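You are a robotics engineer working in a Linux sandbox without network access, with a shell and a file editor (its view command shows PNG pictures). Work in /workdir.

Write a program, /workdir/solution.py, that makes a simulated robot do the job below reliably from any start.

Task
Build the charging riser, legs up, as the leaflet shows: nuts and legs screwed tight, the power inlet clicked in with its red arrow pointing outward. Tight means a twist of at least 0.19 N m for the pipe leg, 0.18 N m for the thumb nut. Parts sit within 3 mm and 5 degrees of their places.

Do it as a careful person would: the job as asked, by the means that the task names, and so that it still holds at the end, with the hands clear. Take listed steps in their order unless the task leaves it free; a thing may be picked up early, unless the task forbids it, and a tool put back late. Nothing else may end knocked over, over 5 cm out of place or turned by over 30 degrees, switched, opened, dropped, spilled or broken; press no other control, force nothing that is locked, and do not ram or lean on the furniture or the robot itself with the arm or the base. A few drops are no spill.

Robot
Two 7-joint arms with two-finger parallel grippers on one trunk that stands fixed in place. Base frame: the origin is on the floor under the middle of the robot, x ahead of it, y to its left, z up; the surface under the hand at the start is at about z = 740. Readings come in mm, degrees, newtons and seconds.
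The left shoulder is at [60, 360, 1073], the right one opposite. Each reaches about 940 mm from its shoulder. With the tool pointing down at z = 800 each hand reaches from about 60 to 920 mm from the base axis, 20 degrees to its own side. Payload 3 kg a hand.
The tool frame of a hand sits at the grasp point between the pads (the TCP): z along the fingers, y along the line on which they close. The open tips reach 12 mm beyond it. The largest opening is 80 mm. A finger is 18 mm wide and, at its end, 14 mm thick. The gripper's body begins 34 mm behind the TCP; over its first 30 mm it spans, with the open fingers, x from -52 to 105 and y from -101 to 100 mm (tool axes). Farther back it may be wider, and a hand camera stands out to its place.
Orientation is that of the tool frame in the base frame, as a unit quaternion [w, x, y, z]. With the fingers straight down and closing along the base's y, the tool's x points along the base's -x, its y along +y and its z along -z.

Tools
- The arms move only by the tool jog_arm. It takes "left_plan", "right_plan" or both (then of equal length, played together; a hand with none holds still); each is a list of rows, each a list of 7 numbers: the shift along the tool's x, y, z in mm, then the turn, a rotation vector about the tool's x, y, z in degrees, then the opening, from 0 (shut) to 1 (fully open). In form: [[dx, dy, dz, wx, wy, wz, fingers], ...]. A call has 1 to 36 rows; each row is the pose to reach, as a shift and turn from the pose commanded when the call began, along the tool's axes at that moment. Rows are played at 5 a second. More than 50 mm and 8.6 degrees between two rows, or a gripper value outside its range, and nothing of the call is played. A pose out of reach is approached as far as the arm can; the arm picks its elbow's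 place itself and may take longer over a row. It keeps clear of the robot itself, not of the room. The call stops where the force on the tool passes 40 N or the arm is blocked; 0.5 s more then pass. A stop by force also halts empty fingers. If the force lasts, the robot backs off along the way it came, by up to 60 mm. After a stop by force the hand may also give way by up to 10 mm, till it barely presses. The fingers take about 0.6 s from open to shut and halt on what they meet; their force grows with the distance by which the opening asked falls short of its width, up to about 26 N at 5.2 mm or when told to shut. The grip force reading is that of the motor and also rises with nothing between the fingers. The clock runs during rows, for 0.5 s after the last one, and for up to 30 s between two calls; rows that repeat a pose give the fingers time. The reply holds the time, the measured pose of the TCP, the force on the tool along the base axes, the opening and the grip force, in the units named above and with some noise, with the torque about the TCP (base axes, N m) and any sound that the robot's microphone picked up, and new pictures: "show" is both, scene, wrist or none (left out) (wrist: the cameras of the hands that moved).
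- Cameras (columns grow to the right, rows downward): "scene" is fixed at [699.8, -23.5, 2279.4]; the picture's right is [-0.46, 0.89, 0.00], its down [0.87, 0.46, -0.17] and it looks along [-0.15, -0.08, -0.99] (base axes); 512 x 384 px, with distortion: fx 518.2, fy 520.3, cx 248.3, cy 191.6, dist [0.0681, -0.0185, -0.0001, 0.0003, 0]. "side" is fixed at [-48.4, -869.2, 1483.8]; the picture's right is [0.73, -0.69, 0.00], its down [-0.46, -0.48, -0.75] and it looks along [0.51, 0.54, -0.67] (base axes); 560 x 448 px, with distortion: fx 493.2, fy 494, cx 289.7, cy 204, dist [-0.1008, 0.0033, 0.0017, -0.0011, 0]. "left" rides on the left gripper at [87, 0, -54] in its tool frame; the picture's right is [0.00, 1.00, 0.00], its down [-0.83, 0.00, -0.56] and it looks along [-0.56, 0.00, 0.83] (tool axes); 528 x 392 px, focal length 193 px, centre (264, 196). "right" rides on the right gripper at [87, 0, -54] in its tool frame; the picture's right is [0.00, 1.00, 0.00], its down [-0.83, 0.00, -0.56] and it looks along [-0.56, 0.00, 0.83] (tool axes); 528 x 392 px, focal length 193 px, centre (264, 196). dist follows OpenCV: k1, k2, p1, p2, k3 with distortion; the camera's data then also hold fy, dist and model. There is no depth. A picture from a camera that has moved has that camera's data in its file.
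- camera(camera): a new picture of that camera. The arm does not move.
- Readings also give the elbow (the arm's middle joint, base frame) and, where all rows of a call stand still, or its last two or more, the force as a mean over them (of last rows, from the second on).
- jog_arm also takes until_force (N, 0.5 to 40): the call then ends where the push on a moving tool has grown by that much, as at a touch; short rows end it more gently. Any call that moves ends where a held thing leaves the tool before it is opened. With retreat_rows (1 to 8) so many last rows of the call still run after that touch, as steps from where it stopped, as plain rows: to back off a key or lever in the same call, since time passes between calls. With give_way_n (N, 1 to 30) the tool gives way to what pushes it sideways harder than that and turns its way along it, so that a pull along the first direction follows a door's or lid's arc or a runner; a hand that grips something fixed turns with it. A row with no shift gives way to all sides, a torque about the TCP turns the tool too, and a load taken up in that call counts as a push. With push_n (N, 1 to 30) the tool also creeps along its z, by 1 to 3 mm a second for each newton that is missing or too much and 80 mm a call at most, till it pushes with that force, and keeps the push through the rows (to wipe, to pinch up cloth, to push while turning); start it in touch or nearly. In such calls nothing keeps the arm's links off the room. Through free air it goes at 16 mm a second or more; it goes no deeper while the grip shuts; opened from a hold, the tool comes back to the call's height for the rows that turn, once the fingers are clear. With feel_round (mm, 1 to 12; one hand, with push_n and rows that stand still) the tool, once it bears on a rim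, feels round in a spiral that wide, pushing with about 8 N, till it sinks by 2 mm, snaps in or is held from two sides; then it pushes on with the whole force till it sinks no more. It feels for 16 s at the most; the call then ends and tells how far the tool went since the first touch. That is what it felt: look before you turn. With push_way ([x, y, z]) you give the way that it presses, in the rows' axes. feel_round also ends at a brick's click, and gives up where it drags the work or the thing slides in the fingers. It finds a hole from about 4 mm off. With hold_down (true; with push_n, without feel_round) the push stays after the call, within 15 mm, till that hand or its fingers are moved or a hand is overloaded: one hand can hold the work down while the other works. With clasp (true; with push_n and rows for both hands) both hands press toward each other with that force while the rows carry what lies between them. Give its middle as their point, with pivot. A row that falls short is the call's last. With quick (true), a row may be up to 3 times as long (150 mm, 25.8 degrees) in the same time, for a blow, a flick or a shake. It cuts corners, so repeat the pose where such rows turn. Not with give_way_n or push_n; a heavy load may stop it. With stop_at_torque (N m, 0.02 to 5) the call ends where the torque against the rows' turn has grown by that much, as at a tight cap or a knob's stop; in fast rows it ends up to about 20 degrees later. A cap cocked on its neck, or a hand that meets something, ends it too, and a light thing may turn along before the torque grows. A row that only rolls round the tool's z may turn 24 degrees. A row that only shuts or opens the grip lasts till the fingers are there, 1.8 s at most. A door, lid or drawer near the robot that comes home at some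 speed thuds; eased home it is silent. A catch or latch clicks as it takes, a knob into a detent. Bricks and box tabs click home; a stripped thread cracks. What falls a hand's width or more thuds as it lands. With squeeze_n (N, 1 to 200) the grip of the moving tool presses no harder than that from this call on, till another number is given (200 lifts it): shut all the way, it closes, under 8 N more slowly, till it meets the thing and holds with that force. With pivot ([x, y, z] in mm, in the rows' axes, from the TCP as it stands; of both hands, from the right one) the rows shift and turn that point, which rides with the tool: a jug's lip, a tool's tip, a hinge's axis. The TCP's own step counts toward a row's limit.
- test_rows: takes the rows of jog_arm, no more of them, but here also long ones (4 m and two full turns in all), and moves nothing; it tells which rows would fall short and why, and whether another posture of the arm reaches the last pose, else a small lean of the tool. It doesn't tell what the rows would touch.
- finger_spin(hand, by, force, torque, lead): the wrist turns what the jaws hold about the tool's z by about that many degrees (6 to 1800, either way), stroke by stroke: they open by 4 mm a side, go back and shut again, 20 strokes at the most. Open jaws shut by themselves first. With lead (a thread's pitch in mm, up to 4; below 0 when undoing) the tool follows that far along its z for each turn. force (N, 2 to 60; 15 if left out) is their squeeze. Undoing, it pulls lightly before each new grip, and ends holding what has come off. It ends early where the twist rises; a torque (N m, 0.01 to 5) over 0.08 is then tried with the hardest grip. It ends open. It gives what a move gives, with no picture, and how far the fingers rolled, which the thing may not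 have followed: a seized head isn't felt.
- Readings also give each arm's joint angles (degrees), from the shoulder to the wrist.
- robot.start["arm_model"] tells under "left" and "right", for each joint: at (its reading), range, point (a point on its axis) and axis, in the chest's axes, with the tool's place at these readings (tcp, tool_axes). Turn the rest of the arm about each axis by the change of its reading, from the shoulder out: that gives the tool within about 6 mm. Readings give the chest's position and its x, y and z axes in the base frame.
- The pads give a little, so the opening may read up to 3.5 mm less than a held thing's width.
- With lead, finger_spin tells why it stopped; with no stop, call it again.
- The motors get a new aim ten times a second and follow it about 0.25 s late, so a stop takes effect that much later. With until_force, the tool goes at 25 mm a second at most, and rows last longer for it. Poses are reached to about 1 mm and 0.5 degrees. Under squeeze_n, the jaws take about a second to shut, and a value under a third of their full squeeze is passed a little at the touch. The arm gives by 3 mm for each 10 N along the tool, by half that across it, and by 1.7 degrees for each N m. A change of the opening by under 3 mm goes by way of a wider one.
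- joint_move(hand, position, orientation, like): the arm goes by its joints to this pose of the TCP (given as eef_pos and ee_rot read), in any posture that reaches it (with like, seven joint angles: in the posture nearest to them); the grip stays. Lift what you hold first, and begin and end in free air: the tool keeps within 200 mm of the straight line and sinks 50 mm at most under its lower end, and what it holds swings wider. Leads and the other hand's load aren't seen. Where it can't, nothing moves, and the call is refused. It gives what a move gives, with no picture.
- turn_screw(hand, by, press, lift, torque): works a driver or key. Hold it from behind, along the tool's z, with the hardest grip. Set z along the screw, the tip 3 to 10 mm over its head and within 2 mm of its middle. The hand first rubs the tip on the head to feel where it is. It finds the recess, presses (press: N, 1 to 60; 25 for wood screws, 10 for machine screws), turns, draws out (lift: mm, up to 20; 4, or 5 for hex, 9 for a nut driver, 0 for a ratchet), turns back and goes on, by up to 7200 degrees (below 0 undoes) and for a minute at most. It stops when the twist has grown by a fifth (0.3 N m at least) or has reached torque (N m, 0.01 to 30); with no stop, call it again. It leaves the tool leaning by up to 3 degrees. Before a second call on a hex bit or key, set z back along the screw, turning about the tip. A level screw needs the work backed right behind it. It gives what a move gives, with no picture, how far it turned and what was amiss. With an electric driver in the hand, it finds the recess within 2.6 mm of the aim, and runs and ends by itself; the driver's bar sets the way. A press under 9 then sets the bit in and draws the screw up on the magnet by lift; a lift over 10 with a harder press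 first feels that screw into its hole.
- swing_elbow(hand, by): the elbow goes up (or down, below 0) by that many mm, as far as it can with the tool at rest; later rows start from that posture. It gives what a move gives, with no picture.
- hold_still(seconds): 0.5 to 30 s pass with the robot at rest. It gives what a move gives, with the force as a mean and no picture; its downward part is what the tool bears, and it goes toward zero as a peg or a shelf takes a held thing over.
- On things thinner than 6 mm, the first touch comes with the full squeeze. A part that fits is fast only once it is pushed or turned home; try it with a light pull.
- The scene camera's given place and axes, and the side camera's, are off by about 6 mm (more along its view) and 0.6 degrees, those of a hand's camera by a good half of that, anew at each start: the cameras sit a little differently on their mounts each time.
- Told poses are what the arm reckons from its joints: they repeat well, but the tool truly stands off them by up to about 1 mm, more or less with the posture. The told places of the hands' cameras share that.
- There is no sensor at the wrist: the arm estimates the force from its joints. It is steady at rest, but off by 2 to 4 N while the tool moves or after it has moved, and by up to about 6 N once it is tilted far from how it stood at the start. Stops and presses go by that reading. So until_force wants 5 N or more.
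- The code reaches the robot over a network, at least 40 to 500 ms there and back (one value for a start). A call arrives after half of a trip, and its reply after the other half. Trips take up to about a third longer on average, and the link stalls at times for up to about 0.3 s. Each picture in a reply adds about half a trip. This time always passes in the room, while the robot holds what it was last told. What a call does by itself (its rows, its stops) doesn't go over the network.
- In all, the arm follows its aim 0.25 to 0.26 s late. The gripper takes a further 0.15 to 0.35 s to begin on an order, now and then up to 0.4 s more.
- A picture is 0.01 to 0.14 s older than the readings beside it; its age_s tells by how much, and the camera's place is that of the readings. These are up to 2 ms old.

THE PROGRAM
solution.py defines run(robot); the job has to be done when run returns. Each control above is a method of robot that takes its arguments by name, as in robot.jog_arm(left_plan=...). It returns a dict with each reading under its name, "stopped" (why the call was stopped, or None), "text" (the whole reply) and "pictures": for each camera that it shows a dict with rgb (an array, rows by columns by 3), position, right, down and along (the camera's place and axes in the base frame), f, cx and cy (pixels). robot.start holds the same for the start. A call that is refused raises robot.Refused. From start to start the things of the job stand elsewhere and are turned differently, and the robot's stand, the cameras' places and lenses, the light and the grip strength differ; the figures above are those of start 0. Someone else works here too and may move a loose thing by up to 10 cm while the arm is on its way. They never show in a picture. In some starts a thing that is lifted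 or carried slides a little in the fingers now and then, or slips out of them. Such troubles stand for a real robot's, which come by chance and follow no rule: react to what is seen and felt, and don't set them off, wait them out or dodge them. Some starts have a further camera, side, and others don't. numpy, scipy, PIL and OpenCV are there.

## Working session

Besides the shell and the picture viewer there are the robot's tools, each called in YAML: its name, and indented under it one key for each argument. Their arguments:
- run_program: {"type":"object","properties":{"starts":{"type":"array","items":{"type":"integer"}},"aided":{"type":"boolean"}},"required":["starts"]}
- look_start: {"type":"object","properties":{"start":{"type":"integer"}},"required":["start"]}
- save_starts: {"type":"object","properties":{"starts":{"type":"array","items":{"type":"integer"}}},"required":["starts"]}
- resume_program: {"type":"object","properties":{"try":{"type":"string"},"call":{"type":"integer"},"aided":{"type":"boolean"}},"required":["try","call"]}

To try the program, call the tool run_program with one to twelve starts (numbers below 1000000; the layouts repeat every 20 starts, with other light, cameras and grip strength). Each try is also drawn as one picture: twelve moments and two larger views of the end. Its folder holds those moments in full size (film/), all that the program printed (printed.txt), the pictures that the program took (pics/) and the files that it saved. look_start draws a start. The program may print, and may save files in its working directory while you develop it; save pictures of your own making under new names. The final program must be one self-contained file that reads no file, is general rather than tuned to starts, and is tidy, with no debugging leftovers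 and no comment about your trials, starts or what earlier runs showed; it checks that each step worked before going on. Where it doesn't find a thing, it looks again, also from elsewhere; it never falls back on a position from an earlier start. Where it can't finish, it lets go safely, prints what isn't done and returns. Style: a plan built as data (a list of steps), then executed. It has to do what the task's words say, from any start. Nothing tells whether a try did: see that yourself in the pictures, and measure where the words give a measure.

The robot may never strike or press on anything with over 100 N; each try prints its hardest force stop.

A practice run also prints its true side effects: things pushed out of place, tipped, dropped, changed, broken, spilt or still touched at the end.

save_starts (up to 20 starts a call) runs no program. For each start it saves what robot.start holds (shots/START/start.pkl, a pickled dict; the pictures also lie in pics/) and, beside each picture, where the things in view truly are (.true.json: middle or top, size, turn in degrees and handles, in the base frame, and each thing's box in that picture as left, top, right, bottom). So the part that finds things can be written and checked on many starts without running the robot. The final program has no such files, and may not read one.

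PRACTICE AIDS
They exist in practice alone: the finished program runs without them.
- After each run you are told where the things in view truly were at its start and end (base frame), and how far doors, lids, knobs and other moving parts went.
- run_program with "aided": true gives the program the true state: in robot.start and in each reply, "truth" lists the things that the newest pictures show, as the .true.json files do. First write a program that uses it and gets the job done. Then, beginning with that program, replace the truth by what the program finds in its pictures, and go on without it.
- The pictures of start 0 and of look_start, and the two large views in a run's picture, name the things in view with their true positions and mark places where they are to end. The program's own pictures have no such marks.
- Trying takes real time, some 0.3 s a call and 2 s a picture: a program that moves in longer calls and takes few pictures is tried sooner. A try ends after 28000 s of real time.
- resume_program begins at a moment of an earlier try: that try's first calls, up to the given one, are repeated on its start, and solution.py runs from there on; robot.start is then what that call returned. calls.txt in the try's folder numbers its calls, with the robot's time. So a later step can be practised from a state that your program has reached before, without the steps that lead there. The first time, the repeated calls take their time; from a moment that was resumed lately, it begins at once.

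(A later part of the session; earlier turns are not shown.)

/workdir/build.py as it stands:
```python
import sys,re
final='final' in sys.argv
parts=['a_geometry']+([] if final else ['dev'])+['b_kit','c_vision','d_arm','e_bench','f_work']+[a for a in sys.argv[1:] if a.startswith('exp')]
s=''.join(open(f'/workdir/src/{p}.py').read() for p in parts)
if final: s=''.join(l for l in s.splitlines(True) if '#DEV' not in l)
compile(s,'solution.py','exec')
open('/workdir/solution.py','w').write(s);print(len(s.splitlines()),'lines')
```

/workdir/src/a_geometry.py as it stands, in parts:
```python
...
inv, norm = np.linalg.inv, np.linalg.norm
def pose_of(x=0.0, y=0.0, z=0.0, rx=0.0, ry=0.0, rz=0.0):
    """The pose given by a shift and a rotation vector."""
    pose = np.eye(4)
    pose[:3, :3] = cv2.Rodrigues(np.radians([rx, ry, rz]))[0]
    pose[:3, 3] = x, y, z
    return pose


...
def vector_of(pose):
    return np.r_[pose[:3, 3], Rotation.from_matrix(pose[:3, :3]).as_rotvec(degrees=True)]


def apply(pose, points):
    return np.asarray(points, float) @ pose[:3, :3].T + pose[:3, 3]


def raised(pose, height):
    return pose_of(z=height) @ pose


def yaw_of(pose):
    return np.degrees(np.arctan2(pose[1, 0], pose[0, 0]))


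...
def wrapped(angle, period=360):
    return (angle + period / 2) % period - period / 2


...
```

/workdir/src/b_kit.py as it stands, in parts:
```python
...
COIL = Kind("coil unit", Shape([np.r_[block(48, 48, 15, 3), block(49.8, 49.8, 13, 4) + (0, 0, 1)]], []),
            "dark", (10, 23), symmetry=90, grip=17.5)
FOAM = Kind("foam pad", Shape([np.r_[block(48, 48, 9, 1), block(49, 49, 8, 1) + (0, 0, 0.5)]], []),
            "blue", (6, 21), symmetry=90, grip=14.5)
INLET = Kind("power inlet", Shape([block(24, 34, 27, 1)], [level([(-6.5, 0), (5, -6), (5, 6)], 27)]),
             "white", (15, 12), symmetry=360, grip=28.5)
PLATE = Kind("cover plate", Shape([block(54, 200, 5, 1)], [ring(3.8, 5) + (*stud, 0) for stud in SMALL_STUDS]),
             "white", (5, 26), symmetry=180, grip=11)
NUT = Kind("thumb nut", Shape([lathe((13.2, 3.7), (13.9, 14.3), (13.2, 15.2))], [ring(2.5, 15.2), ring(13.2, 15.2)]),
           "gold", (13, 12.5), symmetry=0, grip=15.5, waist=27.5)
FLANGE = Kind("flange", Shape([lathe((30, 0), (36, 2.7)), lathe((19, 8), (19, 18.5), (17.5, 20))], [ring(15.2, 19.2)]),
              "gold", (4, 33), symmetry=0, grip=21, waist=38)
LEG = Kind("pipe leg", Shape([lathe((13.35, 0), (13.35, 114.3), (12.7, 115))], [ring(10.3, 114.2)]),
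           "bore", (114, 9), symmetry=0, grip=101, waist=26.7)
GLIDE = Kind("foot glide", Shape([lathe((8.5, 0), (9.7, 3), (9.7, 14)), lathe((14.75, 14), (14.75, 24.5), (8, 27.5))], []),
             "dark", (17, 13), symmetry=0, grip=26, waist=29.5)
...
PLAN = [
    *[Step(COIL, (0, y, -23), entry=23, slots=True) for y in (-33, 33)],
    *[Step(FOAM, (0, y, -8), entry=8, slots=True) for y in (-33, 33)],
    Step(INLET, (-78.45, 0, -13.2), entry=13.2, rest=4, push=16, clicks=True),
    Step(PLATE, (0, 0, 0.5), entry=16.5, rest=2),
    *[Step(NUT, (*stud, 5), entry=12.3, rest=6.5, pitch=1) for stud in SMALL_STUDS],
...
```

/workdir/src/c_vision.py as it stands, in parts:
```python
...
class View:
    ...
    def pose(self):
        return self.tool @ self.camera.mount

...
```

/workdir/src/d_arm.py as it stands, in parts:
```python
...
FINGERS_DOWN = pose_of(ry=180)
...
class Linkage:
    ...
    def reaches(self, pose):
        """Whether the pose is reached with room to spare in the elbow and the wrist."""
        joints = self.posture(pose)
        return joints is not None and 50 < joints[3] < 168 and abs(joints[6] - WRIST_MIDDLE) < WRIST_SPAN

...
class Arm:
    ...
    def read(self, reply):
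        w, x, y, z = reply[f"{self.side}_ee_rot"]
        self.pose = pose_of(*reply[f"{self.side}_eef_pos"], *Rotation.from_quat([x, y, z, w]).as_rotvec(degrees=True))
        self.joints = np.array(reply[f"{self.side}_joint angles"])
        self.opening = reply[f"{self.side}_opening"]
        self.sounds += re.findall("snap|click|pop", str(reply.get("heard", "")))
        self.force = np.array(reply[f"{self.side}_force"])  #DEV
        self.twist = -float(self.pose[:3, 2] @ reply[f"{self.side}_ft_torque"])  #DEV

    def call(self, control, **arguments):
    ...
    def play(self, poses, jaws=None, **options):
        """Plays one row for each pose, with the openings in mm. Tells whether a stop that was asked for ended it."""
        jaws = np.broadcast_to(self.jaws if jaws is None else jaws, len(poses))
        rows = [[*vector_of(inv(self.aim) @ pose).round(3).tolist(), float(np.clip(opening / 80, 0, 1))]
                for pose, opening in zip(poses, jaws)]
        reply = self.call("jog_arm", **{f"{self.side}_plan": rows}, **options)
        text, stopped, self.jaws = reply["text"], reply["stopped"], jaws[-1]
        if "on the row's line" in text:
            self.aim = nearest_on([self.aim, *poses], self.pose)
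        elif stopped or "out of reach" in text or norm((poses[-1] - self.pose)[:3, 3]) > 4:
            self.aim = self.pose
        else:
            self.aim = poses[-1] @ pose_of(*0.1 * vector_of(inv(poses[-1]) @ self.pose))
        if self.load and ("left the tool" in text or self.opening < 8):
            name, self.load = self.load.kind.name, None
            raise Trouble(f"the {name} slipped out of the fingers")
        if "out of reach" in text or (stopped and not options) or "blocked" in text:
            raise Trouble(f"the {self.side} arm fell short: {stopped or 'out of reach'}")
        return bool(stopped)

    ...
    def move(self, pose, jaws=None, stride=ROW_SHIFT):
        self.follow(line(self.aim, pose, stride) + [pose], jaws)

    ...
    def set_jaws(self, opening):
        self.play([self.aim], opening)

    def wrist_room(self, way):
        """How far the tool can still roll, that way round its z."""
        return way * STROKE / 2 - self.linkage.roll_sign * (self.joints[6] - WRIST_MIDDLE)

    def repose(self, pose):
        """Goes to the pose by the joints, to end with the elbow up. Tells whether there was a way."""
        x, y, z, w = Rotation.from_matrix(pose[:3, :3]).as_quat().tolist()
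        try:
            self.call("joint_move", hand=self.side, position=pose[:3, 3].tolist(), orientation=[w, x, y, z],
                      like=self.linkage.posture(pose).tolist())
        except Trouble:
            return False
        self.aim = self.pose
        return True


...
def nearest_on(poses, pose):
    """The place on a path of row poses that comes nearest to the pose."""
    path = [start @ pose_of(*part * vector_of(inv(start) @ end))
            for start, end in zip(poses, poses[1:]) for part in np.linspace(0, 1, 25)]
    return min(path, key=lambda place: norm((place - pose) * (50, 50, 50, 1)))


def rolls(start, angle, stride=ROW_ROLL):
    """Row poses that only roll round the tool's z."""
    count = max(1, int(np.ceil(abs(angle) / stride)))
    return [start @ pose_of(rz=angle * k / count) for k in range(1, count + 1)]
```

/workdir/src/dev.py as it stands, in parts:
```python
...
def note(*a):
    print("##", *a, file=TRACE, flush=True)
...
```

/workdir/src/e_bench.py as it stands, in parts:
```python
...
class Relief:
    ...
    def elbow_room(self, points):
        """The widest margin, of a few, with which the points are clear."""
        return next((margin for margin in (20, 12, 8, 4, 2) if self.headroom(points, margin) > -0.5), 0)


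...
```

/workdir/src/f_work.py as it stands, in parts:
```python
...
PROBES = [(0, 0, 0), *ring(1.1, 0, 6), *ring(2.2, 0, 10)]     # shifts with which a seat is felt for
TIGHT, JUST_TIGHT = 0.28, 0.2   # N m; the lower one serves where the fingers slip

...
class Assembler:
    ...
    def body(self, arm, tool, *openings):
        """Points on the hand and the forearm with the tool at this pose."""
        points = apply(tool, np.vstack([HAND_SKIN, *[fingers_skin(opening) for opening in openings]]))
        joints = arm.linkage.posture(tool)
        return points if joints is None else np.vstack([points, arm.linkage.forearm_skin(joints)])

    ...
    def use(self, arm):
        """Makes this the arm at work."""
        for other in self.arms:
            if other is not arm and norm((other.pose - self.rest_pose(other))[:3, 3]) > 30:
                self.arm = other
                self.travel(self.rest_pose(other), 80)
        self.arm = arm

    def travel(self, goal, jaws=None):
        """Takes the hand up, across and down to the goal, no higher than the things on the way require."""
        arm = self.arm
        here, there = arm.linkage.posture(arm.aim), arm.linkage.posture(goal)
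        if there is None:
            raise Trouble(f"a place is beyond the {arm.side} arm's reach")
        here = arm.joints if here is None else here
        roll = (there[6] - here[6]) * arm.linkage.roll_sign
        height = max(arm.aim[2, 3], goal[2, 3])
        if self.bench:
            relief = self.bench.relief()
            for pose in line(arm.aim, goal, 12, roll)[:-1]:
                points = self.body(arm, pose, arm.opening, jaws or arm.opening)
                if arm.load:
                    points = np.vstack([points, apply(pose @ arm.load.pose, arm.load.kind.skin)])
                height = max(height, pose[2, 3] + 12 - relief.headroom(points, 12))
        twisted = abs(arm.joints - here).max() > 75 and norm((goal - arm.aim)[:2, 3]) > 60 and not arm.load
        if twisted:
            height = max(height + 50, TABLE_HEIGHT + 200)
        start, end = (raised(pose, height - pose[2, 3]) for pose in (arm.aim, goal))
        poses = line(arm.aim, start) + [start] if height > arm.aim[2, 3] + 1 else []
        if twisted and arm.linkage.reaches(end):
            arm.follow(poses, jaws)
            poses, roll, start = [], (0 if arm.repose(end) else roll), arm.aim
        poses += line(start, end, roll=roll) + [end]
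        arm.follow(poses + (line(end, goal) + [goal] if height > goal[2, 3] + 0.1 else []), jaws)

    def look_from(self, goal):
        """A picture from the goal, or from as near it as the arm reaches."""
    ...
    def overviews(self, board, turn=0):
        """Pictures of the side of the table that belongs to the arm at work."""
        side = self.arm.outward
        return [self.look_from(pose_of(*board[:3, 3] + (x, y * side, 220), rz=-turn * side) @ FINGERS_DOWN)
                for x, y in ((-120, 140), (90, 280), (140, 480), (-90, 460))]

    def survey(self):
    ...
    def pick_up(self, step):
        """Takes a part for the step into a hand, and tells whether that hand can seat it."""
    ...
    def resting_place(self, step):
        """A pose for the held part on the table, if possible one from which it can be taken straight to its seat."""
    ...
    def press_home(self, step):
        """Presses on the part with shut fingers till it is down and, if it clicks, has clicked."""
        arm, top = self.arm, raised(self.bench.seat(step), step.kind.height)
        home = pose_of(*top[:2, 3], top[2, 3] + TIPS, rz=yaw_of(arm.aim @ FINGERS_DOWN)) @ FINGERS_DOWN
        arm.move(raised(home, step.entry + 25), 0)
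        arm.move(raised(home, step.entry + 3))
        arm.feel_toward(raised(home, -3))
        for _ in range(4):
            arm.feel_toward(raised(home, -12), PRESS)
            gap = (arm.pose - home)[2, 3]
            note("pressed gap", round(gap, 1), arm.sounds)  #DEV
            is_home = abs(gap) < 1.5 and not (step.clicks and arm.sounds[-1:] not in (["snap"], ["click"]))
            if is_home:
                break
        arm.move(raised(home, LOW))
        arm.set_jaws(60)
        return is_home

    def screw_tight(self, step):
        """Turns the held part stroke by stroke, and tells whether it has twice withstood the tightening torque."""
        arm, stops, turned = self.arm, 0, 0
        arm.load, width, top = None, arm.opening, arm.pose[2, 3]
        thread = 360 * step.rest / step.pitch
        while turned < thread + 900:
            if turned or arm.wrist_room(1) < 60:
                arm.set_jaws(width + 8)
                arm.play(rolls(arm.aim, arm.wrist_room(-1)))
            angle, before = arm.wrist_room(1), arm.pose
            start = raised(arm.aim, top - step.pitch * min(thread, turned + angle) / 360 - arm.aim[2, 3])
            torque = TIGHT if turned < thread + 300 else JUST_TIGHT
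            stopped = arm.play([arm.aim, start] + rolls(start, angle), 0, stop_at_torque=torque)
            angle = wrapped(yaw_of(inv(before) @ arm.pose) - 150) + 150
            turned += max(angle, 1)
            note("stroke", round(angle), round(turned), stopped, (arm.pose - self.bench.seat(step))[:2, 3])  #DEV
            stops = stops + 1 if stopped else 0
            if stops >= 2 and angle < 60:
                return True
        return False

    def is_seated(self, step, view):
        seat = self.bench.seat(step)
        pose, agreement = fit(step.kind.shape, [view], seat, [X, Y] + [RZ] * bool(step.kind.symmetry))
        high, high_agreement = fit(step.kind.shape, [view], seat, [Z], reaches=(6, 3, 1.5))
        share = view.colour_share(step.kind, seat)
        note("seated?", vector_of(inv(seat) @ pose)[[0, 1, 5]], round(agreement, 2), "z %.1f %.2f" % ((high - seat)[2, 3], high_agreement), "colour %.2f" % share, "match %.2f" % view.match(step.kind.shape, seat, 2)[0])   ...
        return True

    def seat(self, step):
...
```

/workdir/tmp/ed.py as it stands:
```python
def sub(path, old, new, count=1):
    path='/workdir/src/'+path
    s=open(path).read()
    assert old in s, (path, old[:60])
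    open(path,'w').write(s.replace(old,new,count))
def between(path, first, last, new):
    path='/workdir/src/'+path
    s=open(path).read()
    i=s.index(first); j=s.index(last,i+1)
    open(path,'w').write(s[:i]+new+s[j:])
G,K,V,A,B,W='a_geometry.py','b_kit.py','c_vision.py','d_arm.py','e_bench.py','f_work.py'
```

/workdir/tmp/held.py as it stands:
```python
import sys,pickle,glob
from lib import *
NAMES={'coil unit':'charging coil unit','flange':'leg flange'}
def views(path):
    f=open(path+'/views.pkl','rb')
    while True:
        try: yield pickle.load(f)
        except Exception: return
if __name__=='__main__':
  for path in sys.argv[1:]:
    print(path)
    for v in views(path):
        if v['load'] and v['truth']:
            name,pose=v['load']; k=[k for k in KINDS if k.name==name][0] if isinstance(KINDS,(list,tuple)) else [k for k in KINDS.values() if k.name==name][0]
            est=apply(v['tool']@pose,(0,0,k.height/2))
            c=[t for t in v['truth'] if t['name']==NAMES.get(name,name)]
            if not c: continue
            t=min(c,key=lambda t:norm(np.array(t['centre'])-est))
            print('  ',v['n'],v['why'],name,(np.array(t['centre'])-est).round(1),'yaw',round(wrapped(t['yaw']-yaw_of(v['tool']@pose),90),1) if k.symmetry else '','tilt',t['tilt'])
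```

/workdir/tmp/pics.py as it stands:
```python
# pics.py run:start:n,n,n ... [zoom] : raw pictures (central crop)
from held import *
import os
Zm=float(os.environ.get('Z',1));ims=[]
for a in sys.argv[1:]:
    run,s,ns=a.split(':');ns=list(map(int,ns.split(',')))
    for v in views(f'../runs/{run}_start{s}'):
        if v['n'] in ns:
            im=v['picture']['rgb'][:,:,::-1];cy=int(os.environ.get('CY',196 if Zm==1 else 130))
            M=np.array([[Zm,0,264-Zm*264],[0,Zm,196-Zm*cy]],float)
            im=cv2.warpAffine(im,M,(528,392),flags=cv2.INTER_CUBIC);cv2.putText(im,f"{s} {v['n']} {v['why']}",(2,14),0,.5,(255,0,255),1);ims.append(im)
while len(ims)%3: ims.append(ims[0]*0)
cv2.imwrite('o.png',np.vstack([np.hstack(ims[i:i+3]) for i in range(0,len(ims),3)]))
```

```bash
cd /workdir/tmp && python - <<'E'
from ed import *
sub(A,'''        self.twist = -float(self.pose[:3, 2] @ reply[f"{self.side}_ft_torque"])  #DEV''','''        self.twist = -float(self.pose[:3, 2] @ reply[f"{self.side}_ft_torque"])''')
sub(A,'''        if "on the row's line" in text:
            self.aim = nearest_on([self.aim, *poses], self.pose)
        elif stopped or "out of reach" in text or norm((poses[-1] - self.pose)[:3, 3]) > 4:''','''        short = abs(vector_of(inv(poses[-1]) @ self.pose)).max() > 4
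        if "on the row's line" in text:
            self.aim = nearest_on([self.aim, *poses], self.pose)
        elif stopped or short:''')
sub(A,'''        if "out of reach" in text or (stopped and not options) or "blocked" in text:''','''        if short and ("out of reach" in text or (stopped and not options) or "blocked" in text):''')
sub(A,'''    def repose(self, pose):''','''    def raise_elbow(self):
        """Swings the elbow back up, with the tool at rest, once it has strayed aside."""
        if abs(self.joints[2]) > 35:
            self.call("swing_elbow", hand=self.side, by=300)

    def repose(self, pose):''')
sub(W,'''        arm = self.arm
        here, there = arm.linkage''','''        arm = self.arm
        arm.raise_elbow()
        here, there = arm.linkage''')
between(W,'    def screw_tight','    def is_seated','''    def screw_tight(self, step):
        """Turns the held part stroke by stroke, and tells whether it has twice withstood the tightening torque."""
        arm, stops, turned = self.arm, 0, 0
        arm.load, width, top = None, arm.opening, arm.pose[2, 3]
        thread, idle = 360 * step.rest / step.pitch, []
        while turned < thread + 900:
            if turned or arm.wrist_room(1) < 60:
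                arm.set_jaws(width + 8)
                arm.play(rolls(arm.aim, arm.wrist_room(-1)))
            angle, before = arm.wrist_room(1), arm.pose
            start = raised(arm.aim, top - step.pitch * min(thread, turned + angle) / 360 - arm.aim[2, 3])
            idle.append(arm.twist)      # the reading has an offset, and the stop counts from zero at the least
            growth = max(0.05, np.mean(idle) + TIGHT - max(0, arm.twist))
            stopped = arm.play([arm.aim, start] + rolls(start, angle), 0, stop_at_torque=float(growth))
            angle = wrapped(yaw_of(inv(before) @ arm.pose) - 150) + 150
            turned += max(angle, 10)
            note("stroke", round(angle), round(turned), stopped, (arm.pose - self.bench.seat(step))[:2, 3])  #DEV
            stops = stops + 1 if stopped else 0
            if stops >= (2 if turned > thread - 240 else 4) and angle < 60:
                arm.play(rolls(arm.aim, FINAL_TURN, 4))
                return True
        return False

''')
sub(W,'''TIGHT, JUST_TIGHT = 0.28, 0.2   # N m; the lower one serves where the fingers slip''','''TIGHT = 0.26            # N m
FINAL_TURN = 24         # with all the twist that the fingers have, as the torque reading is coarse''')
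sub(W,'is_home = abs(gap) < 1.5 and','is_home = -4.5 < gap < 1 and')
E
cd .. && cat > src/exp7.py <<'E'


def run(robot):
    a = Assembler(robot)
    a.survey()
    b = a.bench
    rng = np.random.default_rng(int(b.board[0, 3] + 1000 + b.board[1, 3] * 3))
    for kind, where, lean, height in ((LEG, "table", 10, 50), (GLIDE, "table", 0, 150), (NUT, "table", 60, 90), (INLET, "table", 60, 90), (COIL, "edge", 0, 45),
                                      (FLANGE, "edge", 0, 70), (LEG, "board", 3, 70), (GLIDE, "board", 0, 160), (NUT, "edge", 0, 70), (FOAM, "edge", 0, 45),
                                      (COIL, "table", 70, 120), (FLANGE, "table", 75, 130), (GLIDE, "table", 20, 160), (LEG, "edge", 0, 60), (PLATE, "edge", 0, 60)):
        try:
            step = next(s for s in PLAN if s.kind is kind)
            note("STEP", 0, kind.name, where, lean, height)
            a.pick_up(step)
            arm = a.arm
            if where == "table":
                place = a.resting_place(step)[:3, 3]
            elif where == "board":
                place = apply(b.board, (rng.uniform(-60, 60), arm.outward * rng.uniform(90, 130), -30))
            else:
                place = apply(b.board, (rng.uniform(-80, 80), arm.outward * 215, -30) if rng.random() < 0.5 else (102, arm.outward * rng.uniform(0, 190), -30))
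            tools = [pose_of(*place[:2], place[2] + height, rz=yaw) @ pose_of(ry=lean) @ pose_of(z=kind.grip) @ FINGERS_DOWN for yaw in range(0, 360, 30)]
            relief = b.relief()
            tools = [t for t in tools if arm.linkage.reaches(t) and relief.elbow_room(a.body(arm, t, 80)) >= 8]
            tool = tools[rng.integers(len(tools))] if tools else raised(arm.aim, 100)
            a.travel(tool)
            arm.load = None
            arm.set_jaws(80)
            arm.call("hold_still", seconds=2)
            a.look_from(pose_of(*tool[:2, 3], b.table + 250, rz=0) @ FINGERS_DOWN)
            for yaw in (0, -110 * arm.outward, 130 * arm.outward):
                a.look_from(pose_of(*tool[:2, 3], b.table + 150, rz=yaw) @ FINGERS_DOWN)
        except Trouble as t:
            note("TROUBLE", t)
            a.arm.load = None
            try:
                a.arm.set_jaws(80)
                a.arm.move(raised(a.arm.aim, 60))
            except Trouble:
                pass
    for arm in a.arms:
        a.use(arm)
        a.overviews(b.board)
E
python build.py exp7
```

```text
1320 lines
```

run_program:
  starts: [42,45,48]
  aided: true

```text
start 42: the program ran to its end; ended at 623 s after 345 calls; force stops 0; side effects: none; picture: runs/018_start42/film.png
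truly, at the start (base frame, mm): leg flange middle [388.0, 227.0, 750.0], turned -100.0 degrees; foot glide middle [406.0, 305.0, 754.0], turned -30.0 degrees; leg flange middle [362.0, 109.0, 750.0], turned -95.0 degrees; foot glide middle [609.0, 498.0, 754.0], turned -24.0 degrees; leg flange middle [346.0, -60.0, 750.0], turned -105.0 degrees; foot glide middle [816.0, 396.0, 754.0], turned 36.0 degrees; leg flange middle [394.0, -391.0, 750.0], turned 173.0 degrees; foot glide middle [566.0, 283.0, 754.0], turned -151.0 degrees; charging coil unit middle [515.0, -525.0, 747.0], turned 0.0 degrees; foam pad middle [699.0, -361.0, 744.0], turned 74.0 degrees; charging coil unit middle [343.0, -255.0, 747.0], turned 1.0 degrees; foam pad middle [573.0, -403.0, 744.0], turned -135.0 degrees; cover plate middle [510.0, -285.0, 754.0], turned -6.0 degrees; pipe leg middle [428.0, 428.0, 817.0], turned -96.0 degrees; pipe leg middle [506.0, 420.0, 817.0], turned -96.0 degrees; pipe leg middle [584.0, 412.0, 817.0], turned -96.0 degrees
truly, at the end (base frame, mm): leg flange middle [388.0, 227.0, 750.0], turned -100.0 degrees; foot glide middle [406.0, 305.0, 754.0], turned -30.0 degrees; leg flange middle [325.0, 116.0, 750.0], turned -9.0 degrees; foot glide middle [609.0, 498.0, 754.0], turned -24.0 degrees; leg flange middle [506.0, -205.0, 777.0], turned -46.0 degrees; foot glide middle [815.0, 144.0, 757.0], turned 157.0 degrees; leg flange middle [394.0, -391.0, 750.0], turned 173.0 degrees; foot glide middle [577.0, 88.0, 785.0], turned -63.0 degrees; charging coil unit middle [503.0, -222.0, 749.0], turned -15.0 degrees; foam pad middle [699.0, -361.0, 744.0], turned 74.0 degrees; charging coil unit middle [379.0, -41.0, 747.0], turned -94.0 degrees; foam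 pad middle [636.0, 3.0, 761.0], turned 174.0 degrees; cover plate middle [510.0, -285.0, 754.0], turned -6.0 degrees; pipe leg middle [428.0, 428.0, 817.0], turned -96.0 degrees; pipe leg middle [697.0, 47.0, 755.0], turned -97.0 degrees; pipe leg middle [596.0, 145.0, 784.0], turned -69.0 degrees

start 45: the program ran to its end; ended at 742 s after 347 calls; force stops 2, the hardest at 40 N; side effects: none; picture: runs/018_start45/film.png
truly, at the start (base frame, mm): leg flange middle [431.0, 155.0, 750.0], turned -100.0 degrees; foot glide middle [551.0, 231.0, 754.0], turned -82.0 degrees; leg flange middle [412.0, 53.0, 750.0], turned -97.0 degrees; foot glide middle [412.0, 331.0, 754.0], turned -151.0 degrees; leg flange middle [399.0, -52.0, 750.0], turned 166.0 degrees; foot glide middle [633.0, 506.0, 754.0], turned -93.0 degrees; leg flange middle [391.0, -230.0, 750.0], turned -97.0 degrees; foot glide middle [714.0, 453.0, 754.0], turned 38.0 degrees; charging coil unit middle [361.0, -381.0, 747.0], turned 28.0 degrees; foam pad middle [732.0, -347.0, 744.0], turned 94.0 degrees; charging coil unit middle [779.0, -439.0, 747.0], turned 46.0 degrees; foam pad middle [446.0, -393.0, 744.0], turned 150.0 degrees; cover plate middle [560.0, -335.0, 754.0], turned -6.0 degrees; pipe leg middle [478.0, 378.0, 817.0], turned -96.0 degrees; pipe leg middle [556.0, 370.0, 817.0], turned -96.0 degrees; pipe leg middle [634.0, 362.0, 817.0], turned -96.0 degrees
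truly, at the end (base frame, mm): leg flange middle [431.0, 155.0, 750.0], turned -100.0 degrees; foot glide middle [332.0, -205.0, 754.0], turned -120.0 degrees; leg flange middle [412.0, 53.0, 750.0], turned -97.0 degrees; foot glide middle [412.0, 331.0, 754.0], turned -151.0 degrees; leg flange middle [340.0, -86.0, 750.0], turned 102.0 degrees; foot glide middle [633.0, 506.0, 754.0], turned -93.0 degrees; leg flange middle [706.0, -74.0, 765.0], turned -156.0 degrees; foot glide middle [512.0, 51.0, 785.0], turned -33.0 degrees; charging coil unit middle [361.0, -381.0, 747.0], turned 28.0 degrees; foam pad middle [664.0, -227.0, 762.0], turned -6.0 degrees; charging coil unit middle [558.0, -269.0, 749.0], turned 174.0 degrees; foam pad middle [446.0, -393.0, 744.0], turned 150.0 degrees; cover plate middle [561.0, -335.0, 754.0], turned -6.0 degrees; pipe leg middle [478.0, 378.0, 817.0], turned -96.0 degrees; pipe leg middle [752.0, 60.0, 755.0], turned -94.0 degrees; pipe leg middle [572.0, 451.0, 797.0], turned -81.0 degrees

start 48: the program crashed; ended at 502 s after 269 calls; force stops 0; side effects: riser glide1 on the floor; picture: runs/018_start48/film.png
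truly, at the start (base frame, mm): leg flange middle [432.0, 223.0, 750.0], turned -91.0 degrees; foot glide middle [560.0, 289.0, 754.0], turned -164.0 degrees; leg flange middle [417.0, 74.0, 750.0], turned -86.0 degrees; foot glide middle [395.0, 303.0, 754.0], turned 31.0 degrees; leg flange middle [414.0, -20.0, 750.0], turned -96.0 degrees; foot glide middle [479.0, 295.0, 754.0], turned -116.0 degrees; leg flange middle [399.0, -147.0, 750.0], turned -94.0 degrees; foot glide middle [589.0, 556.0, 754.0], turned -50.0 degrees; charging coil unit middle [557.0, -378.0, 747.0], turned -157.0 degrees; foam pad middle [410.0, -464.0, 744.0], turned 92.0 degrees; charging coil unit middle [374.0, -250.0, 747.0], turned 44.0 degrees; foam pad middle [463.0, -376.0, 744.0], turned -114.0 degrees; cover plate middle [560.0, -285.0, 754.0], turned -6.0 degrees; pipe leg middle [478.0, 428.0, 817.0], turned -96.0 degrees; pipe leg middle [556.0, 420.0, 817.0], turned -96.0 degrees; pipe leg middle [634.0, 412.0, 817.0], turned -96.0 degrees
truly, at the end (base frame, mm): leg flange middle [432.0, 223.0, 750.0], turned -91.0 degrees; foot glide middle [560.0, 289.0, 754.0], turned -164.0 degrees; leg flange middle [417.0, 74.0, 750.0], turned -86.0 degrees; foot glide middle [218.0, 440.0, 14.0], turned -171.0 degrees; leg flange middle [414.0, -20.0, 750.0], turned -96.0 degrees; foot glide middle [479.0, 295.0, 754.0], turned -116.0 degrees; leg flange middle [685.0, -111.0, 767.0], turned -79.0 degrees; foot glide middle [578.0, 142.0, 785.0], turned -64.0 degrees; charging coil unit middle [696.0, -50.0, 749.0], turned 170.0 degrees; foam pad middle [410.0, -464.0, 744.0], turned 92.0 degrees; charging coil unit middle [397.0, -248.0, 747.0], turned 49.0 degrees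; foam pad middle [519.0, -199.0, 765.0], turned -62.0 degrees; cover plate middle [560.0, -285.0, 754.0], turned -6.0 degrees; pipe leg middle [478.0, 428.0, 817.0], turned -96.0 degrees; pipe leg middle [556.0, 420.0, 817.0], turned -96.0 degrees; pipe leg middle [634.0, 413.0, 817.0], turned -94.0 degrees
Traceback (most recent call last):
  File "solution.py", line 1320, in run
    a.overviews(b.board)
    ~~~~~~~~~~~^^^^^^^^^
  File "solution.py", line 930, in overviews
    return [self.look_from(pose_of(*board[:3, 3] + (x, y * side, 220), rz=-turn * side) @ FINGERS_DOWN)
            ~~~~~~~~~~~~~~^^^^^^^^^^^^^^^^^^^^^^^^^^^^^^^^^^^^^^^^^^^^^^^^^^^^^^^^^^^^^^^^^^^^^^^^^^^^^
  File "solution.py", line 894, in look_from
    self.travel(pose, 80)
    ~~~~~~~~~~~^^^^^^^^^^
  File "solution.py", line 887, in travel
    arm.follow(poses + (line(end, goal) + [goal] if height > goal[2, 3] + 0.1 else []), jaws)
    ~~~~~~~~~~^^^^^^^^^^^^^^^^^^^^^^^^^^^^^^^^^^^^^^^^^^^^^^^^^^^^^^^^^^^^^^^^^^^^^^^^^^^^^^^
  File "solution.py", line 592, in follow
    return any(self.play(poses[first:first + MOST_ROWS], jaws, **options)
  File "solution.py", line 592, in <genexpr>
    return any(self.play(poses[first:first + MOST_ROWS], jaws, **options)
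               ~~~~~~~~~^^^^^^^^^^^^^^^^^^^^^^^^^^^^^^^^^^^^^^^^^^^^^^^^^
  File "solution.py", line 588, in play
    raise Trouble(f"the {self.side} arm fell short: {stopped or 'out of reach'}")
<run_path>.Trouble: the left arm fell short: out of reach
```

```bash
cd /workdir; for s in 42 45 48; do echo "== $s"; grep "TROUBLE" runs/018_start$s/trace.txt | sort | uniq -c; awk '/ j [-0-9]/{split($0,a," j "); split(a[2],j," "); cur=j[1]" "j[2]" "j[3]" "j[4]" "j[5]" "j[6]" "j[7]; if($4=="swi"){n++; if(n<=9)print $1,$2-t,$3,$6,$7,$8,"|",p[$3],"->",cur,substr(a[2],length(cur)+1,90)} p[$3]=cur;t=$2} END{print n,"swings"}' runs/018_start$s/trace.txt; done; grep -n -m1 -B8 TROUBLE runs/018_start48/trace.txt | cut -c1-260
```

```text
== 42
      1 ## TROUBLE the fingers met something beside the cover plate
      1 ## TROUBLE the foot glide is no longer where it was
10 1.1 l 498.9 69.6 870.1 | -13 22 45 131 -27 36 -118 -> -5 19 37 132 -21 34 -122  left hand out of reach, approached as far as the arm can: row 1
13 1.4 l 499.0 69.9 880.2 | -21 20 52 139 39 18 -89 -> -10 16 41 138 48 21 -95  left hand out of reach, approached as far as the arm can: row 1
16 1.6 l 407.2 158.0 993.2 | -22 -30 52 150 30 53 8 -> 11 -20 19 151 9 48 23  left hand out of reach, approached as far as the arm can: row 1
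30 1.4 r 497.5 -36.7 873.1 | -20 31 56 126 -40 43 -107 -> 3 20 33 128 -19 36 -120  right hand out of reach, approached as far as the arm can: row 1
33 1.3 r 497.2 -36.8 882.7 | -12 20 46 136 41 18 -87 -> 4 16 31 135 51 22 -94  right hand out of reach, approached as far as the arm can: row 1
36 1.2 r 406.7 -121.7 991.0 | -5 -20 40 148 17 49 22 -> 6 -17 28 148 11 48 26  right hand out of reach, approached as far as the arm can: row 1
163 1.1 l 538.4 118.3 891.6 | -22 21 48 129 -25 39 -66 -> -14 18 40 130 -19 38 -70  left hand out of reach, approached as far as the arm can: row 1
166 4 l 398.5 118.3 891.9 | -29 -6 66 153 12 30 -203 -> -29 -6 66 153 12 30 -203  left hand out of reach, approached as far as the arm can: row 1
169 2.6 l 566.6 281.5 877.6 | -31 16 39 135 -18 34 -53 -> -11 13 20 135 -8 33 -61  left hand out of reach, approached as far as the arm can: row 1
19 swings
== 45
      1 ## TROUBLE the fingers did not close on the cover plate
      1 ## TROUBLE the fingers met something beside the coil unit
      1 ## TROUBLE the left arm fell short: stopped in row 5 (left hand): the force on the tool passed its limit at 40 N (the readings are from after the stop); the commanded pose is now the measured one
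10 2.1 l 546.9 15.8 870.2 | -5 32 42 116 -31 43 -114 -> 14 26 22 117 -15 39 -125  left hand out of reach, approached as far as the arm can: row 1
28 2.3 r 547.3 -87.0 871.0 | -22 31 52 123 -38 42 -116 -> 8 20 20 126 -12 36 -132  right hand out of reach, approached as far as the arm can: row 1
71 1.4 l 379.8 -140.1 917.0 | 23 23 36 117 -19 46 -20 -> 33 21 25 117 -12 45 -24  left hand out of reach, approached as far as the arm can: row 1
80 4.4 l 380.1 -139.7 890.8 | 7 35 53 116 -38 48 -148 -> 28 25 30 117 -18 42 -161  left hand out of reach, approached as far as the arm can: row 1
100 1.9 l 391.3 -133.1 891.3 | 21 27 36 117 -23 43 -39 -> 28 25 29 117 -17 42 -42  left hand out of reach, approached as far as the arm can: row 1
103 2.3 l 391.7 -133.5 891.1 | 11 32 48 116 -33 46 -152 -> 27 25 30 117 -19 42 -161  left hand out of reach, approached as far as the arm can: row 1
117 1.2 r 675.1 -428.0 845.3 | -84 77 68 124 -164 34 -89 -> -84 77 68 124 -164 34 -89  right hand out of reach, approached as far as the arm can: row 1
120 3.1 r 675.6 -427.7 990.4 | -71 57 84 104 -59 78 28 -> -24 18 20 108 -7 55 -1  right hand out of reach, approached as far as the arm can: row 1
138 1.7 r 553.4 -245.0 803.2 | -38 34 46 132 -48 33 -134 -> -14 25 24 134 -24 25 -150  right hand out of reach, approached as far as the arm can: row 1
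28 swings
== 48
      5 ## TROUBLE the left arm fell short: out of reach
      1 ## TROUBLE the pipe leg slipped out of the fingers
10 1.7 l 546.8 72.3 870.4 | -13 28 43 123 -29 40 -120 -> 13 21 17 124 -10 36 -132  left hand out of reach, approached as far as the arm can: row 1
28 1.8 r 546.8 -36.3 870.5 | -14 34 48 118 -36 44 -113 -> 16 24 18 120 -11 38 -129  right hand out of reach, approached as far as the arm can: row 1
65 1.5 l 396.5 148.3 991.9 | -16 -29 48 151 27 52 12 -> 2 -23 31 152 15 49 21  left hand out of reach, approached as far as the arm can: row 1
68 1.1 l 395.9 147.8 892.3 | -2 -7 36 157 8 29 26 -> -2 -7 36 157 8 29 26  left hand out of reach, approached as far as the arm can: row 1
133 2.7 r 492.0 -47.1 892.6 | -29 32 65 128 -42 46 -166 -> -2 17 37 130 -16 37 -183  right hand out of reach, approached as far as the arm can: row 1
154 4.7 r 426.4 -99.4 892.0 | -49 18 81 146 -32 36 -172 -> -33 5 67 147 -9 31 -188  right hand out of reach, approached as far as the arm can: row 1
156 1.1 l 399.8 589.7 1049.6 | 3 -28 -35 145 -18 59 -20 -> -6 -25 -27 145 -13 58 -24  left hand out of reach, approached as far as the arm can: row 1
197 3.3 l 356.8 142.7 892.6 | -2 -13 42 162 18 29 -206 -> -2 -13 42 162 18 29 -206  left hand out of reach, approached as far as the arm can: row 1
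218 1.7 l 483.8 57.2 891.4 | -18 20 52 132 -26 38 -176 -> -9 17 44 133 -20 37 -180  left hand out of reach, approached as far as the arm can: row 1
14 swings
71-## look pipe leg 45 [-0.82  0.84  0.    0.    0.    0.  ] 0.74
72-## height [ 1.95 -1.87 -2.74  0.    0.    0.  ] 0.93
73-44 82.5 l jog n=1 630.9 412.7 887.8 y-44.9 t0.1 F 2 1 -1 tw0.18 o45.0 j -16 20 11 122 -6 39 -46
74-45 85.2 l jog n=10 until=8 632.0 413.3 863.0 y-45.0 t0.0 F 1 2 0 tw0.21 o45.0 j -16 23 10 122 -7 36 -46
75-46 86.4 l jog n=1 632.0 413.3 862.9 y-45.0 t0.0 F 1 1 0 tw0.15 o26.2 j -16 23 10 122 -7 36 -46
76-47 view 20 pick_up
77-## gripped [ 3.09  0.    0.03  0.   -0.    0.  ] 0.55
78-48 87.8 l jog n=3 631.2 413.4 892.9 y-45.0 t0.0 F 2 0 -1 tw-0.15 o0.0 j -16 19 11 122 -6 39 -46
79:## TROUBLE the pipe leg slipped out of the fingers
```

```bash
cd /workdir && grep -n -m1 -B9 -A6 "TROUBLE the left arm fell" runs/018_start48/trace.txt | cut -c1-420; grep -n -B7 "TROUBLE the left arm fell" runs/018_start45/trace.txt | cut -c1-160;  grep -n -B11 "TROUBLE the fingers" runs/018_start45/trace.txt | grep "##" | cut -c1-160; grep -n -B12 "TROUBLE the fingers" runs/018_start42/trace.txt | grep "##" | cut -c1-160;  for s in 42 45 48; do awk '/STEP/{printf "\n%s %s %s %s:",$4,$(NF-2),$(NF-1),$NF} /view.*look_from/{printf " %s",$3}' runs/018_start$s/trace.txt | tr '\n' ';'; echo; done
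```

```text
337-## look coil unit 45 [ 0.32 -0.16  0.    0.    0.    0.11] 0.65
338-## height [-1.19  0.07 -1.62  0.    0.    0.04] 0.97
339-249 471.6 l jog n=1 376.1 -249.0 784.6 y-135.7 t0.1 F 3 0 -1 tw0.07 o67.8 j 56 47 8 93 -9 41 -68
340-250 474.5 l jog n=11 until=8 376.1 -249.7 759.2 y-135.7 t0.1 F 2 -2 -1 tw0.12 o67.8 j 56 50 8 91 -9 39 -68
341-251 476.2 l jog n=1 376.2 -249.7 759.1 y-135.4 t0.1 F 2 -1 -1 tw0.21 o49.0 j 56 50 8 91 -9 39 -68
342-252 view 86 pick_up
343-## gripped [-0.03 -0.01 -0.27 -0.04  0.11 -0.  ] 0.0
344-253 477.6 l jog n=3 376.3 -249.5 789.2 y-135.4 t0.1 F 2 0 -2 tw-0.06 o49.0 j 55 46 8 93 -9 41 -68
345-254 480.2 l jog n=13 370.3 -256.2 867.8 y-141.7 t40.6 F 2 -2 -2 tw0.24 o49.0 j 78 45 -7 84 -38 66 -51 left hand out of reach, approached as far as the arm can: row 9 (row 9: the arm would meet the other arm; short by 1.0 mm and 6.0 degrees)
346:## TROUBLE the left arm fell short: out of reach
347-255 481.5 l jog n=1 370.4 -256.1 867.7 y-141.7 t40.6 F 2 -2 -1 tw0.21 o80.0 j 78 45 -7 84 -38 66 -51 heard: thud
348-256 482.3 l jog n=3 370.4 -256.1 867.7 y-141.7 t40.6 F 3 -2 -1 tw0.21 o80.0 j 78 45 -7 84 -38 66 -51 left hand out of reach, approached as far as the arm can: row 1 (row 1: the arm would meet the other arm; short by 30.0 mm and 0.0 degrees)
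349-## STEP 0 flange table 75 130
350-## grasp flange left [414.57 -20.6  762.87  -0.    -0.   -90.  ] 46 True 5.0
351-257 484.3 l jog n=12 370.3 -256.1 867.7 y-141.7 t40.6 F 3 -2 0 tw0.21 o46.0 j 78 45 -7 84 -38 66 -51 left hand out of reach, approached as far as the arm can: row 1 (row 1: the arm would meet the other arm; short by 5.0 mm and 0.0 degrees)
352-## TROUBLE the left arm fell short: out of reach
383-## grasp foot glide left [633.26 506.47 766.9   -0.    -0.   -30.  ] 47.5 True 10.1
384-286 620.8 r jog n=34 400.3 -590.6 1050.2 y-0.1 t0.3 F -1 0 -1 tw-0.03 o80.0 j -62 -25 26 145 13 58 -44
385-287 622.6 l swi by=300 399.0 590.0 1049.2 y0.1 t0.3 F 1 3 0 tw0.22 o79.8 j -52 -24 17 146 8 57 -40 left hand out of reach, approached as far as the arm can:
386-288 625.9 l jog n=12 633.0 507.1 876.1 y-29.9 t0.3 F 1 1 0 tw0.22 o47.6 j -38 25 24 118 -16 40 -34
387-289 view 97 look_at
388-## look foot glide 110 [-0. -0.  0.  0.  0.  0.] 0.89
389-290 629.5 l jog n=5 633.1 507.6 820.6 y-29.9 t0.4 F 0 1 0 tw0.29 o47.6 j -36 32 21 117 -19 34 -32 stopped in row 5 (left hand): the force on the tool passed
390:## TROUBLE the left arm fell short: stopped in row 5 (left hand): the force on the tool passed its limit at 40 N (the readings are from after the stop); the
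342-## STEP 0 coil unit table 70 120
343-## grasp coil unit right [ 556.07 -267.55  758.4     0.     -0.     87.82] 67.8 True 17.3
346-## look coil unit 110 [-1.7  -0.03  0.    0.    0.    1.69] 0.59
349-## look coil unit 45 [-0.33  1.21  0.    0.    0.    1.7 ] 0.54
350-## height [-0.07 -0.98  1.34  0.    0.   -0.2 ] 0.76
353:## TROUBLE the fingers met something beside the coil unit
426-## look cover plate 110 [-0.  0.  0.  0.  0. -0.] 0.95
430-## look cover plate 45 [ 0.27 -0.01  0.    0.    0.   -0.01] 0.9
431-## height [-0.07 -0.03 -0.54  0.    0.   -0.01] 1.0
436:## TROUBLE the fingers did not close on the cover plate
423-## grasp cover plate right [ 511.97 -287.02  764.15   -0.     -0.     -6.07] 72.00000000000003 True 8.6
427-## look cover plate 110 [-0.  0.  0.  0.  0. -0.] 0.91
431-## look cover plate 45 [0.24 0.78 0.   0.   0.   0.13] 0.72
432-## height [-0.05 -1.28 -1.1   0.    0.   -0.05] 0.96
435:## TROUBLE the fingers met something beside the cover plate
 2 3 4 5 6 7 8 9 10 11 12 13 14 15 16 17;pipe table 10 50: 21 22 23 24;foot table 0 150:;thumb table 60 90: 29 30 31 32;power table 60 90: 36 37 38 39;coil edge 0 45: 43 44 45 46;flange edge 0 70: 50 51 52 53;pipe board 3 70: 57 58 59 60;foot board 0 160: 64 65 66 67;thumb edge 0 70: 71 72 73 74;foam edge 0 45: 78 79 80 81;coil table 70 120: 85 86 87 88;flange table 75 130: 92 93 94 95;foot table 20 160: 99 100 101 102;pipe edge 0 60: 106 107 108 109;cover edge 0 60: 112 113 114 115 116 117 118 119
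 2 3 4 5 6 7 8 9 10 11 12 13 14 15 16 17;pipe table 10 50: 21 22 23 24;foot table 0 150: 28 29 30 31;thumb table 60 90: 35 36 37 38;power table 60 90: 42 43 44 45;coil edge 0 45: 49 50 51 52;flange edge 0 70: 56 57 58 59;pipe board 3 70: 63 64 65 66;foot board 0 160: 70 71 72 73;thumb edge 0 70: 77 78 79 80;foam edge 0 45: 84 85 86 87;coil table 70 120:;flange table 75 130: 93 94 95 96;foot table 20 160:;pipe edge 0 60: 101 102 103 104;cover edge 0 60: 107 108 109 110 111 112 113 114
 2 3 4 5 6 7 8 9 10 11 12 13 14 15 16 17;pipe table 10 50:;foot table 0 150: 24 25 26 27;thumb table 60 90: 31 32 33 34;power table 60 90: 38 39 40 41;coil edge 0 45: 45 46 47 48;flange edge 0 70: 52 53 54 55;pipe board 3 70: 59 60 61 62;foot board 0 160: 66 67 68 69;thumb edge 0 70: 73 74 75 76;foam edge 0 45: 80 81 82 83;coil table 70 120:;flange table 75 130:;foot table 20 160:;pipe edge 0 60:;cover edge 0 60:
```

```bash
cd /workdir/tmp && Z=2 CY=170 python pics.py 018:42:22,23,24,30,37,51,58,65,72,79,93,107
```

```text
(no output)
```

View /workdir/tmp/o.png

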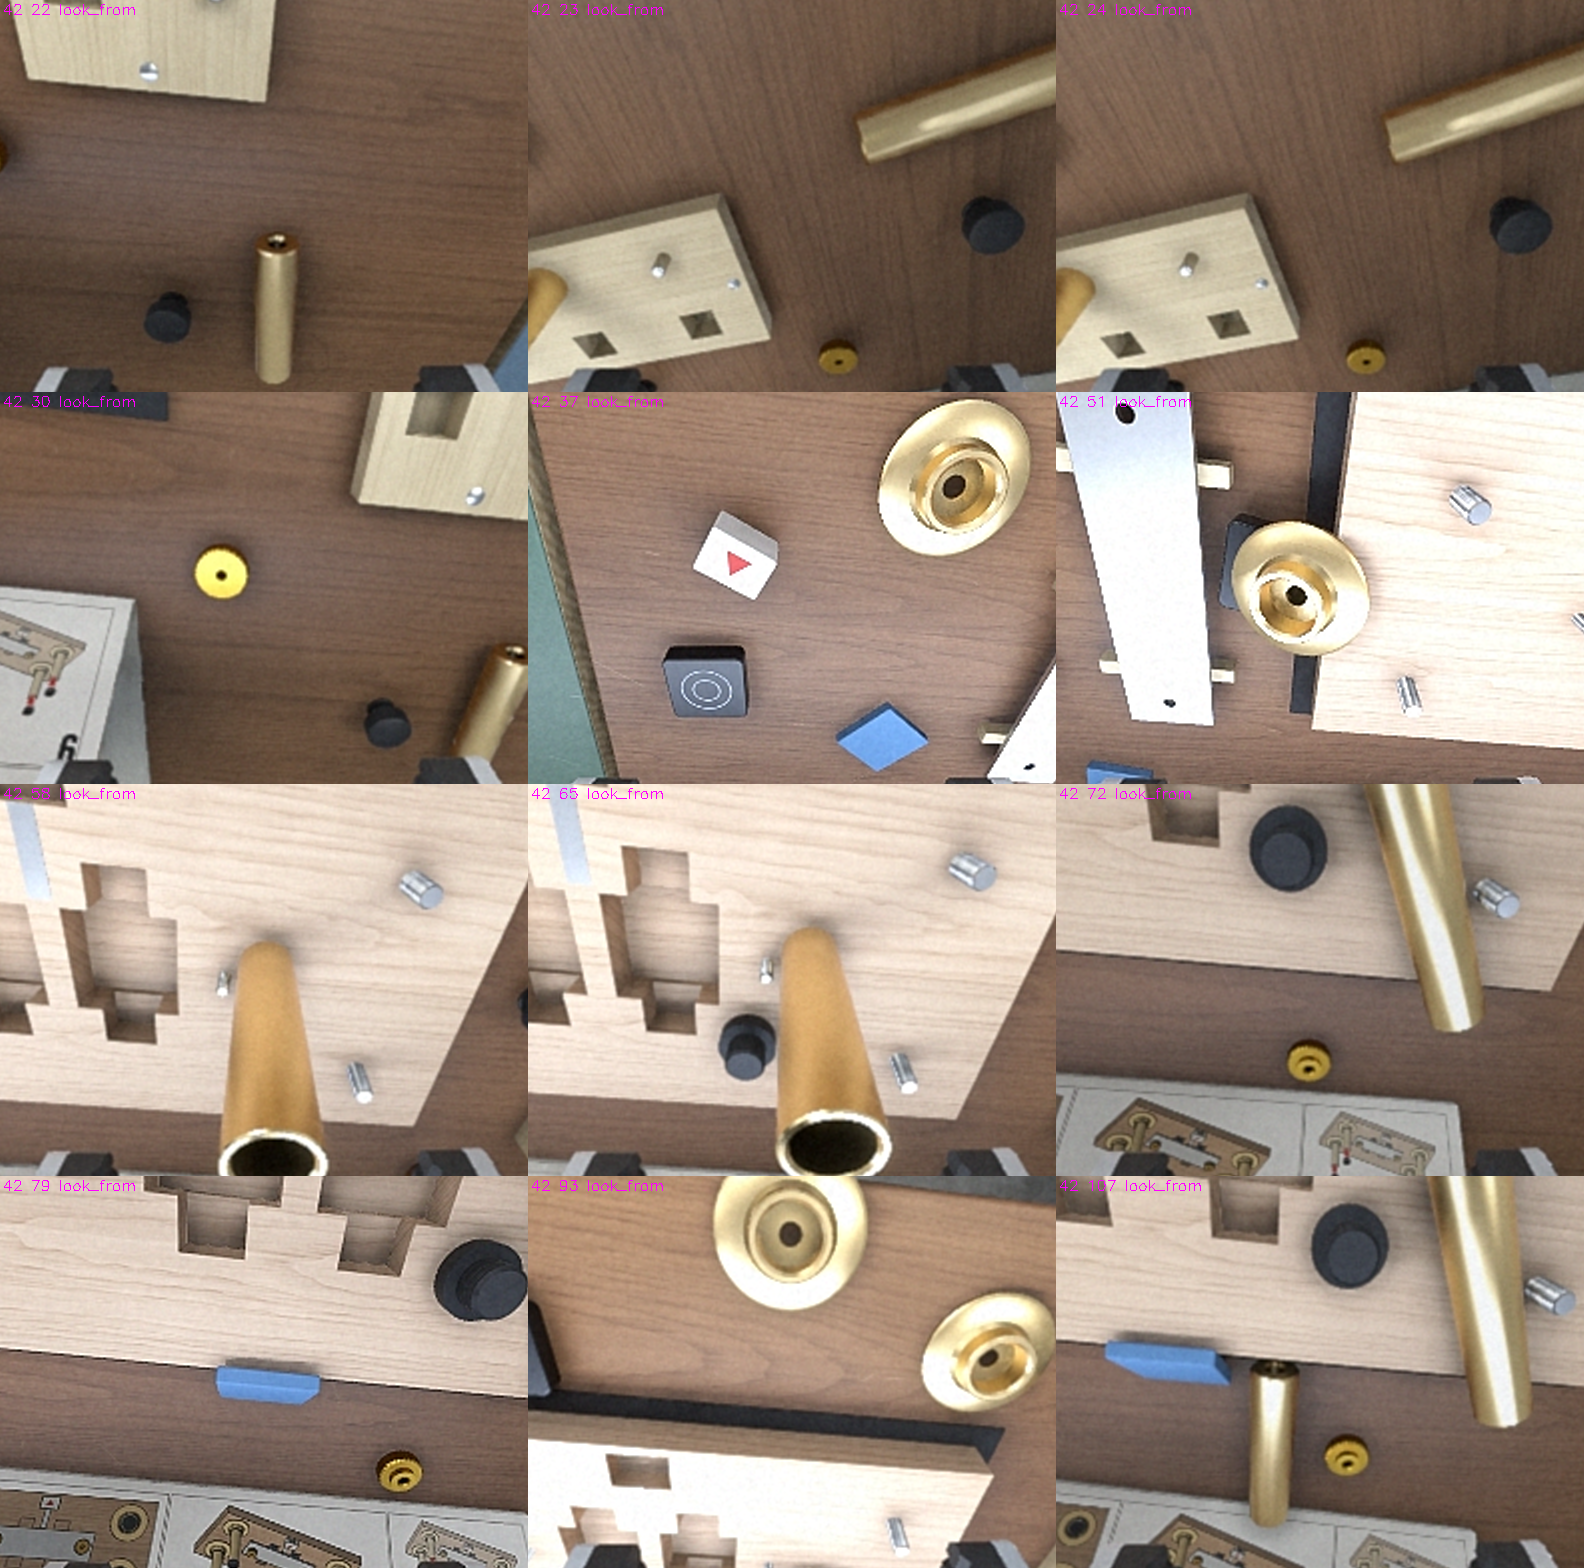

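```bash
cd /workdir/tmp && python - <<'E'
from held import *
for s in (42,45,48):
    seen={}
    for v in views(f'../runs/018_start{s}'):
        if v['why']=='look_from':
            for t in v['truth']:
                if t['tilt']>2: seen.setdefault((t['name'],tuple(np.round(np.array(t['centre'])/6)*6),round(t['tilt']/5)),(v['n'],t['name'][-8:],t['centre'],t['tilt']))
    print(s,*seen.values())
E
Z=2 CY=170 python pics.py 018:45:29,36,43,57,71,78 018:48:32,39,53,67,74,81
```

```text
42 (43, 'oil unit', [503.0, -221.0, 749.0], 4) (50, 'g flange', [505.0, -209.0, 776.0], 18) (64, 'ot glide', [577.0, 88.0, 785.0], 180) (71, 'pipe leg', [596.0, 145.0, 784.0], 90) (78, 'foam pad', [636.0, 3.0, 761.0], 52) (99, 'ot glide', [774.0, 146.0, 757.0], 180) (106, 'ot glide', [815.0, 144.0, 757.0], 180) (106, 'pipe leg', [697.0, 47.0, 755.0], 91) (112, 'g flange', [506.0, -205.0, 777.0], 19)
45 (28, 'ot glide', [392.0, -159.0, 754.0], 70) (35, 'ot glide', [342.0, -199.0, 754.0], 70) (49, 'oil unit', [558.0, -269.0, 749.0], 5) (56, 'ot glide', [332.0, -205.0, 754.0], 70) (56, 'g flange', [705.0, -74.0, 765.0], 26) (70, 'ot glide', [576.0, 108.0, 785.0], 180) (84, 'foam pad', [664.0, -227.0, 762.0], 57) (101, 'pipe leg', [752.0, 60.0, 755.0], 91) (104, 'ot glide', [512.0, 51.0, 785.0], 180)
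48 (24, 'ot glide', [218.0, 440.0, 14.0], 70) (45, 'oil unit', [695.0, -52.0, 749.0], 5) (52, 'g flange', [685.0, -111.0, 767.0], 32) (52, 'oil unit', [696.0, -50.0, 749.0], 5) (80, 'foam pad', [519.0, -199.0, 765.0], 44)
```

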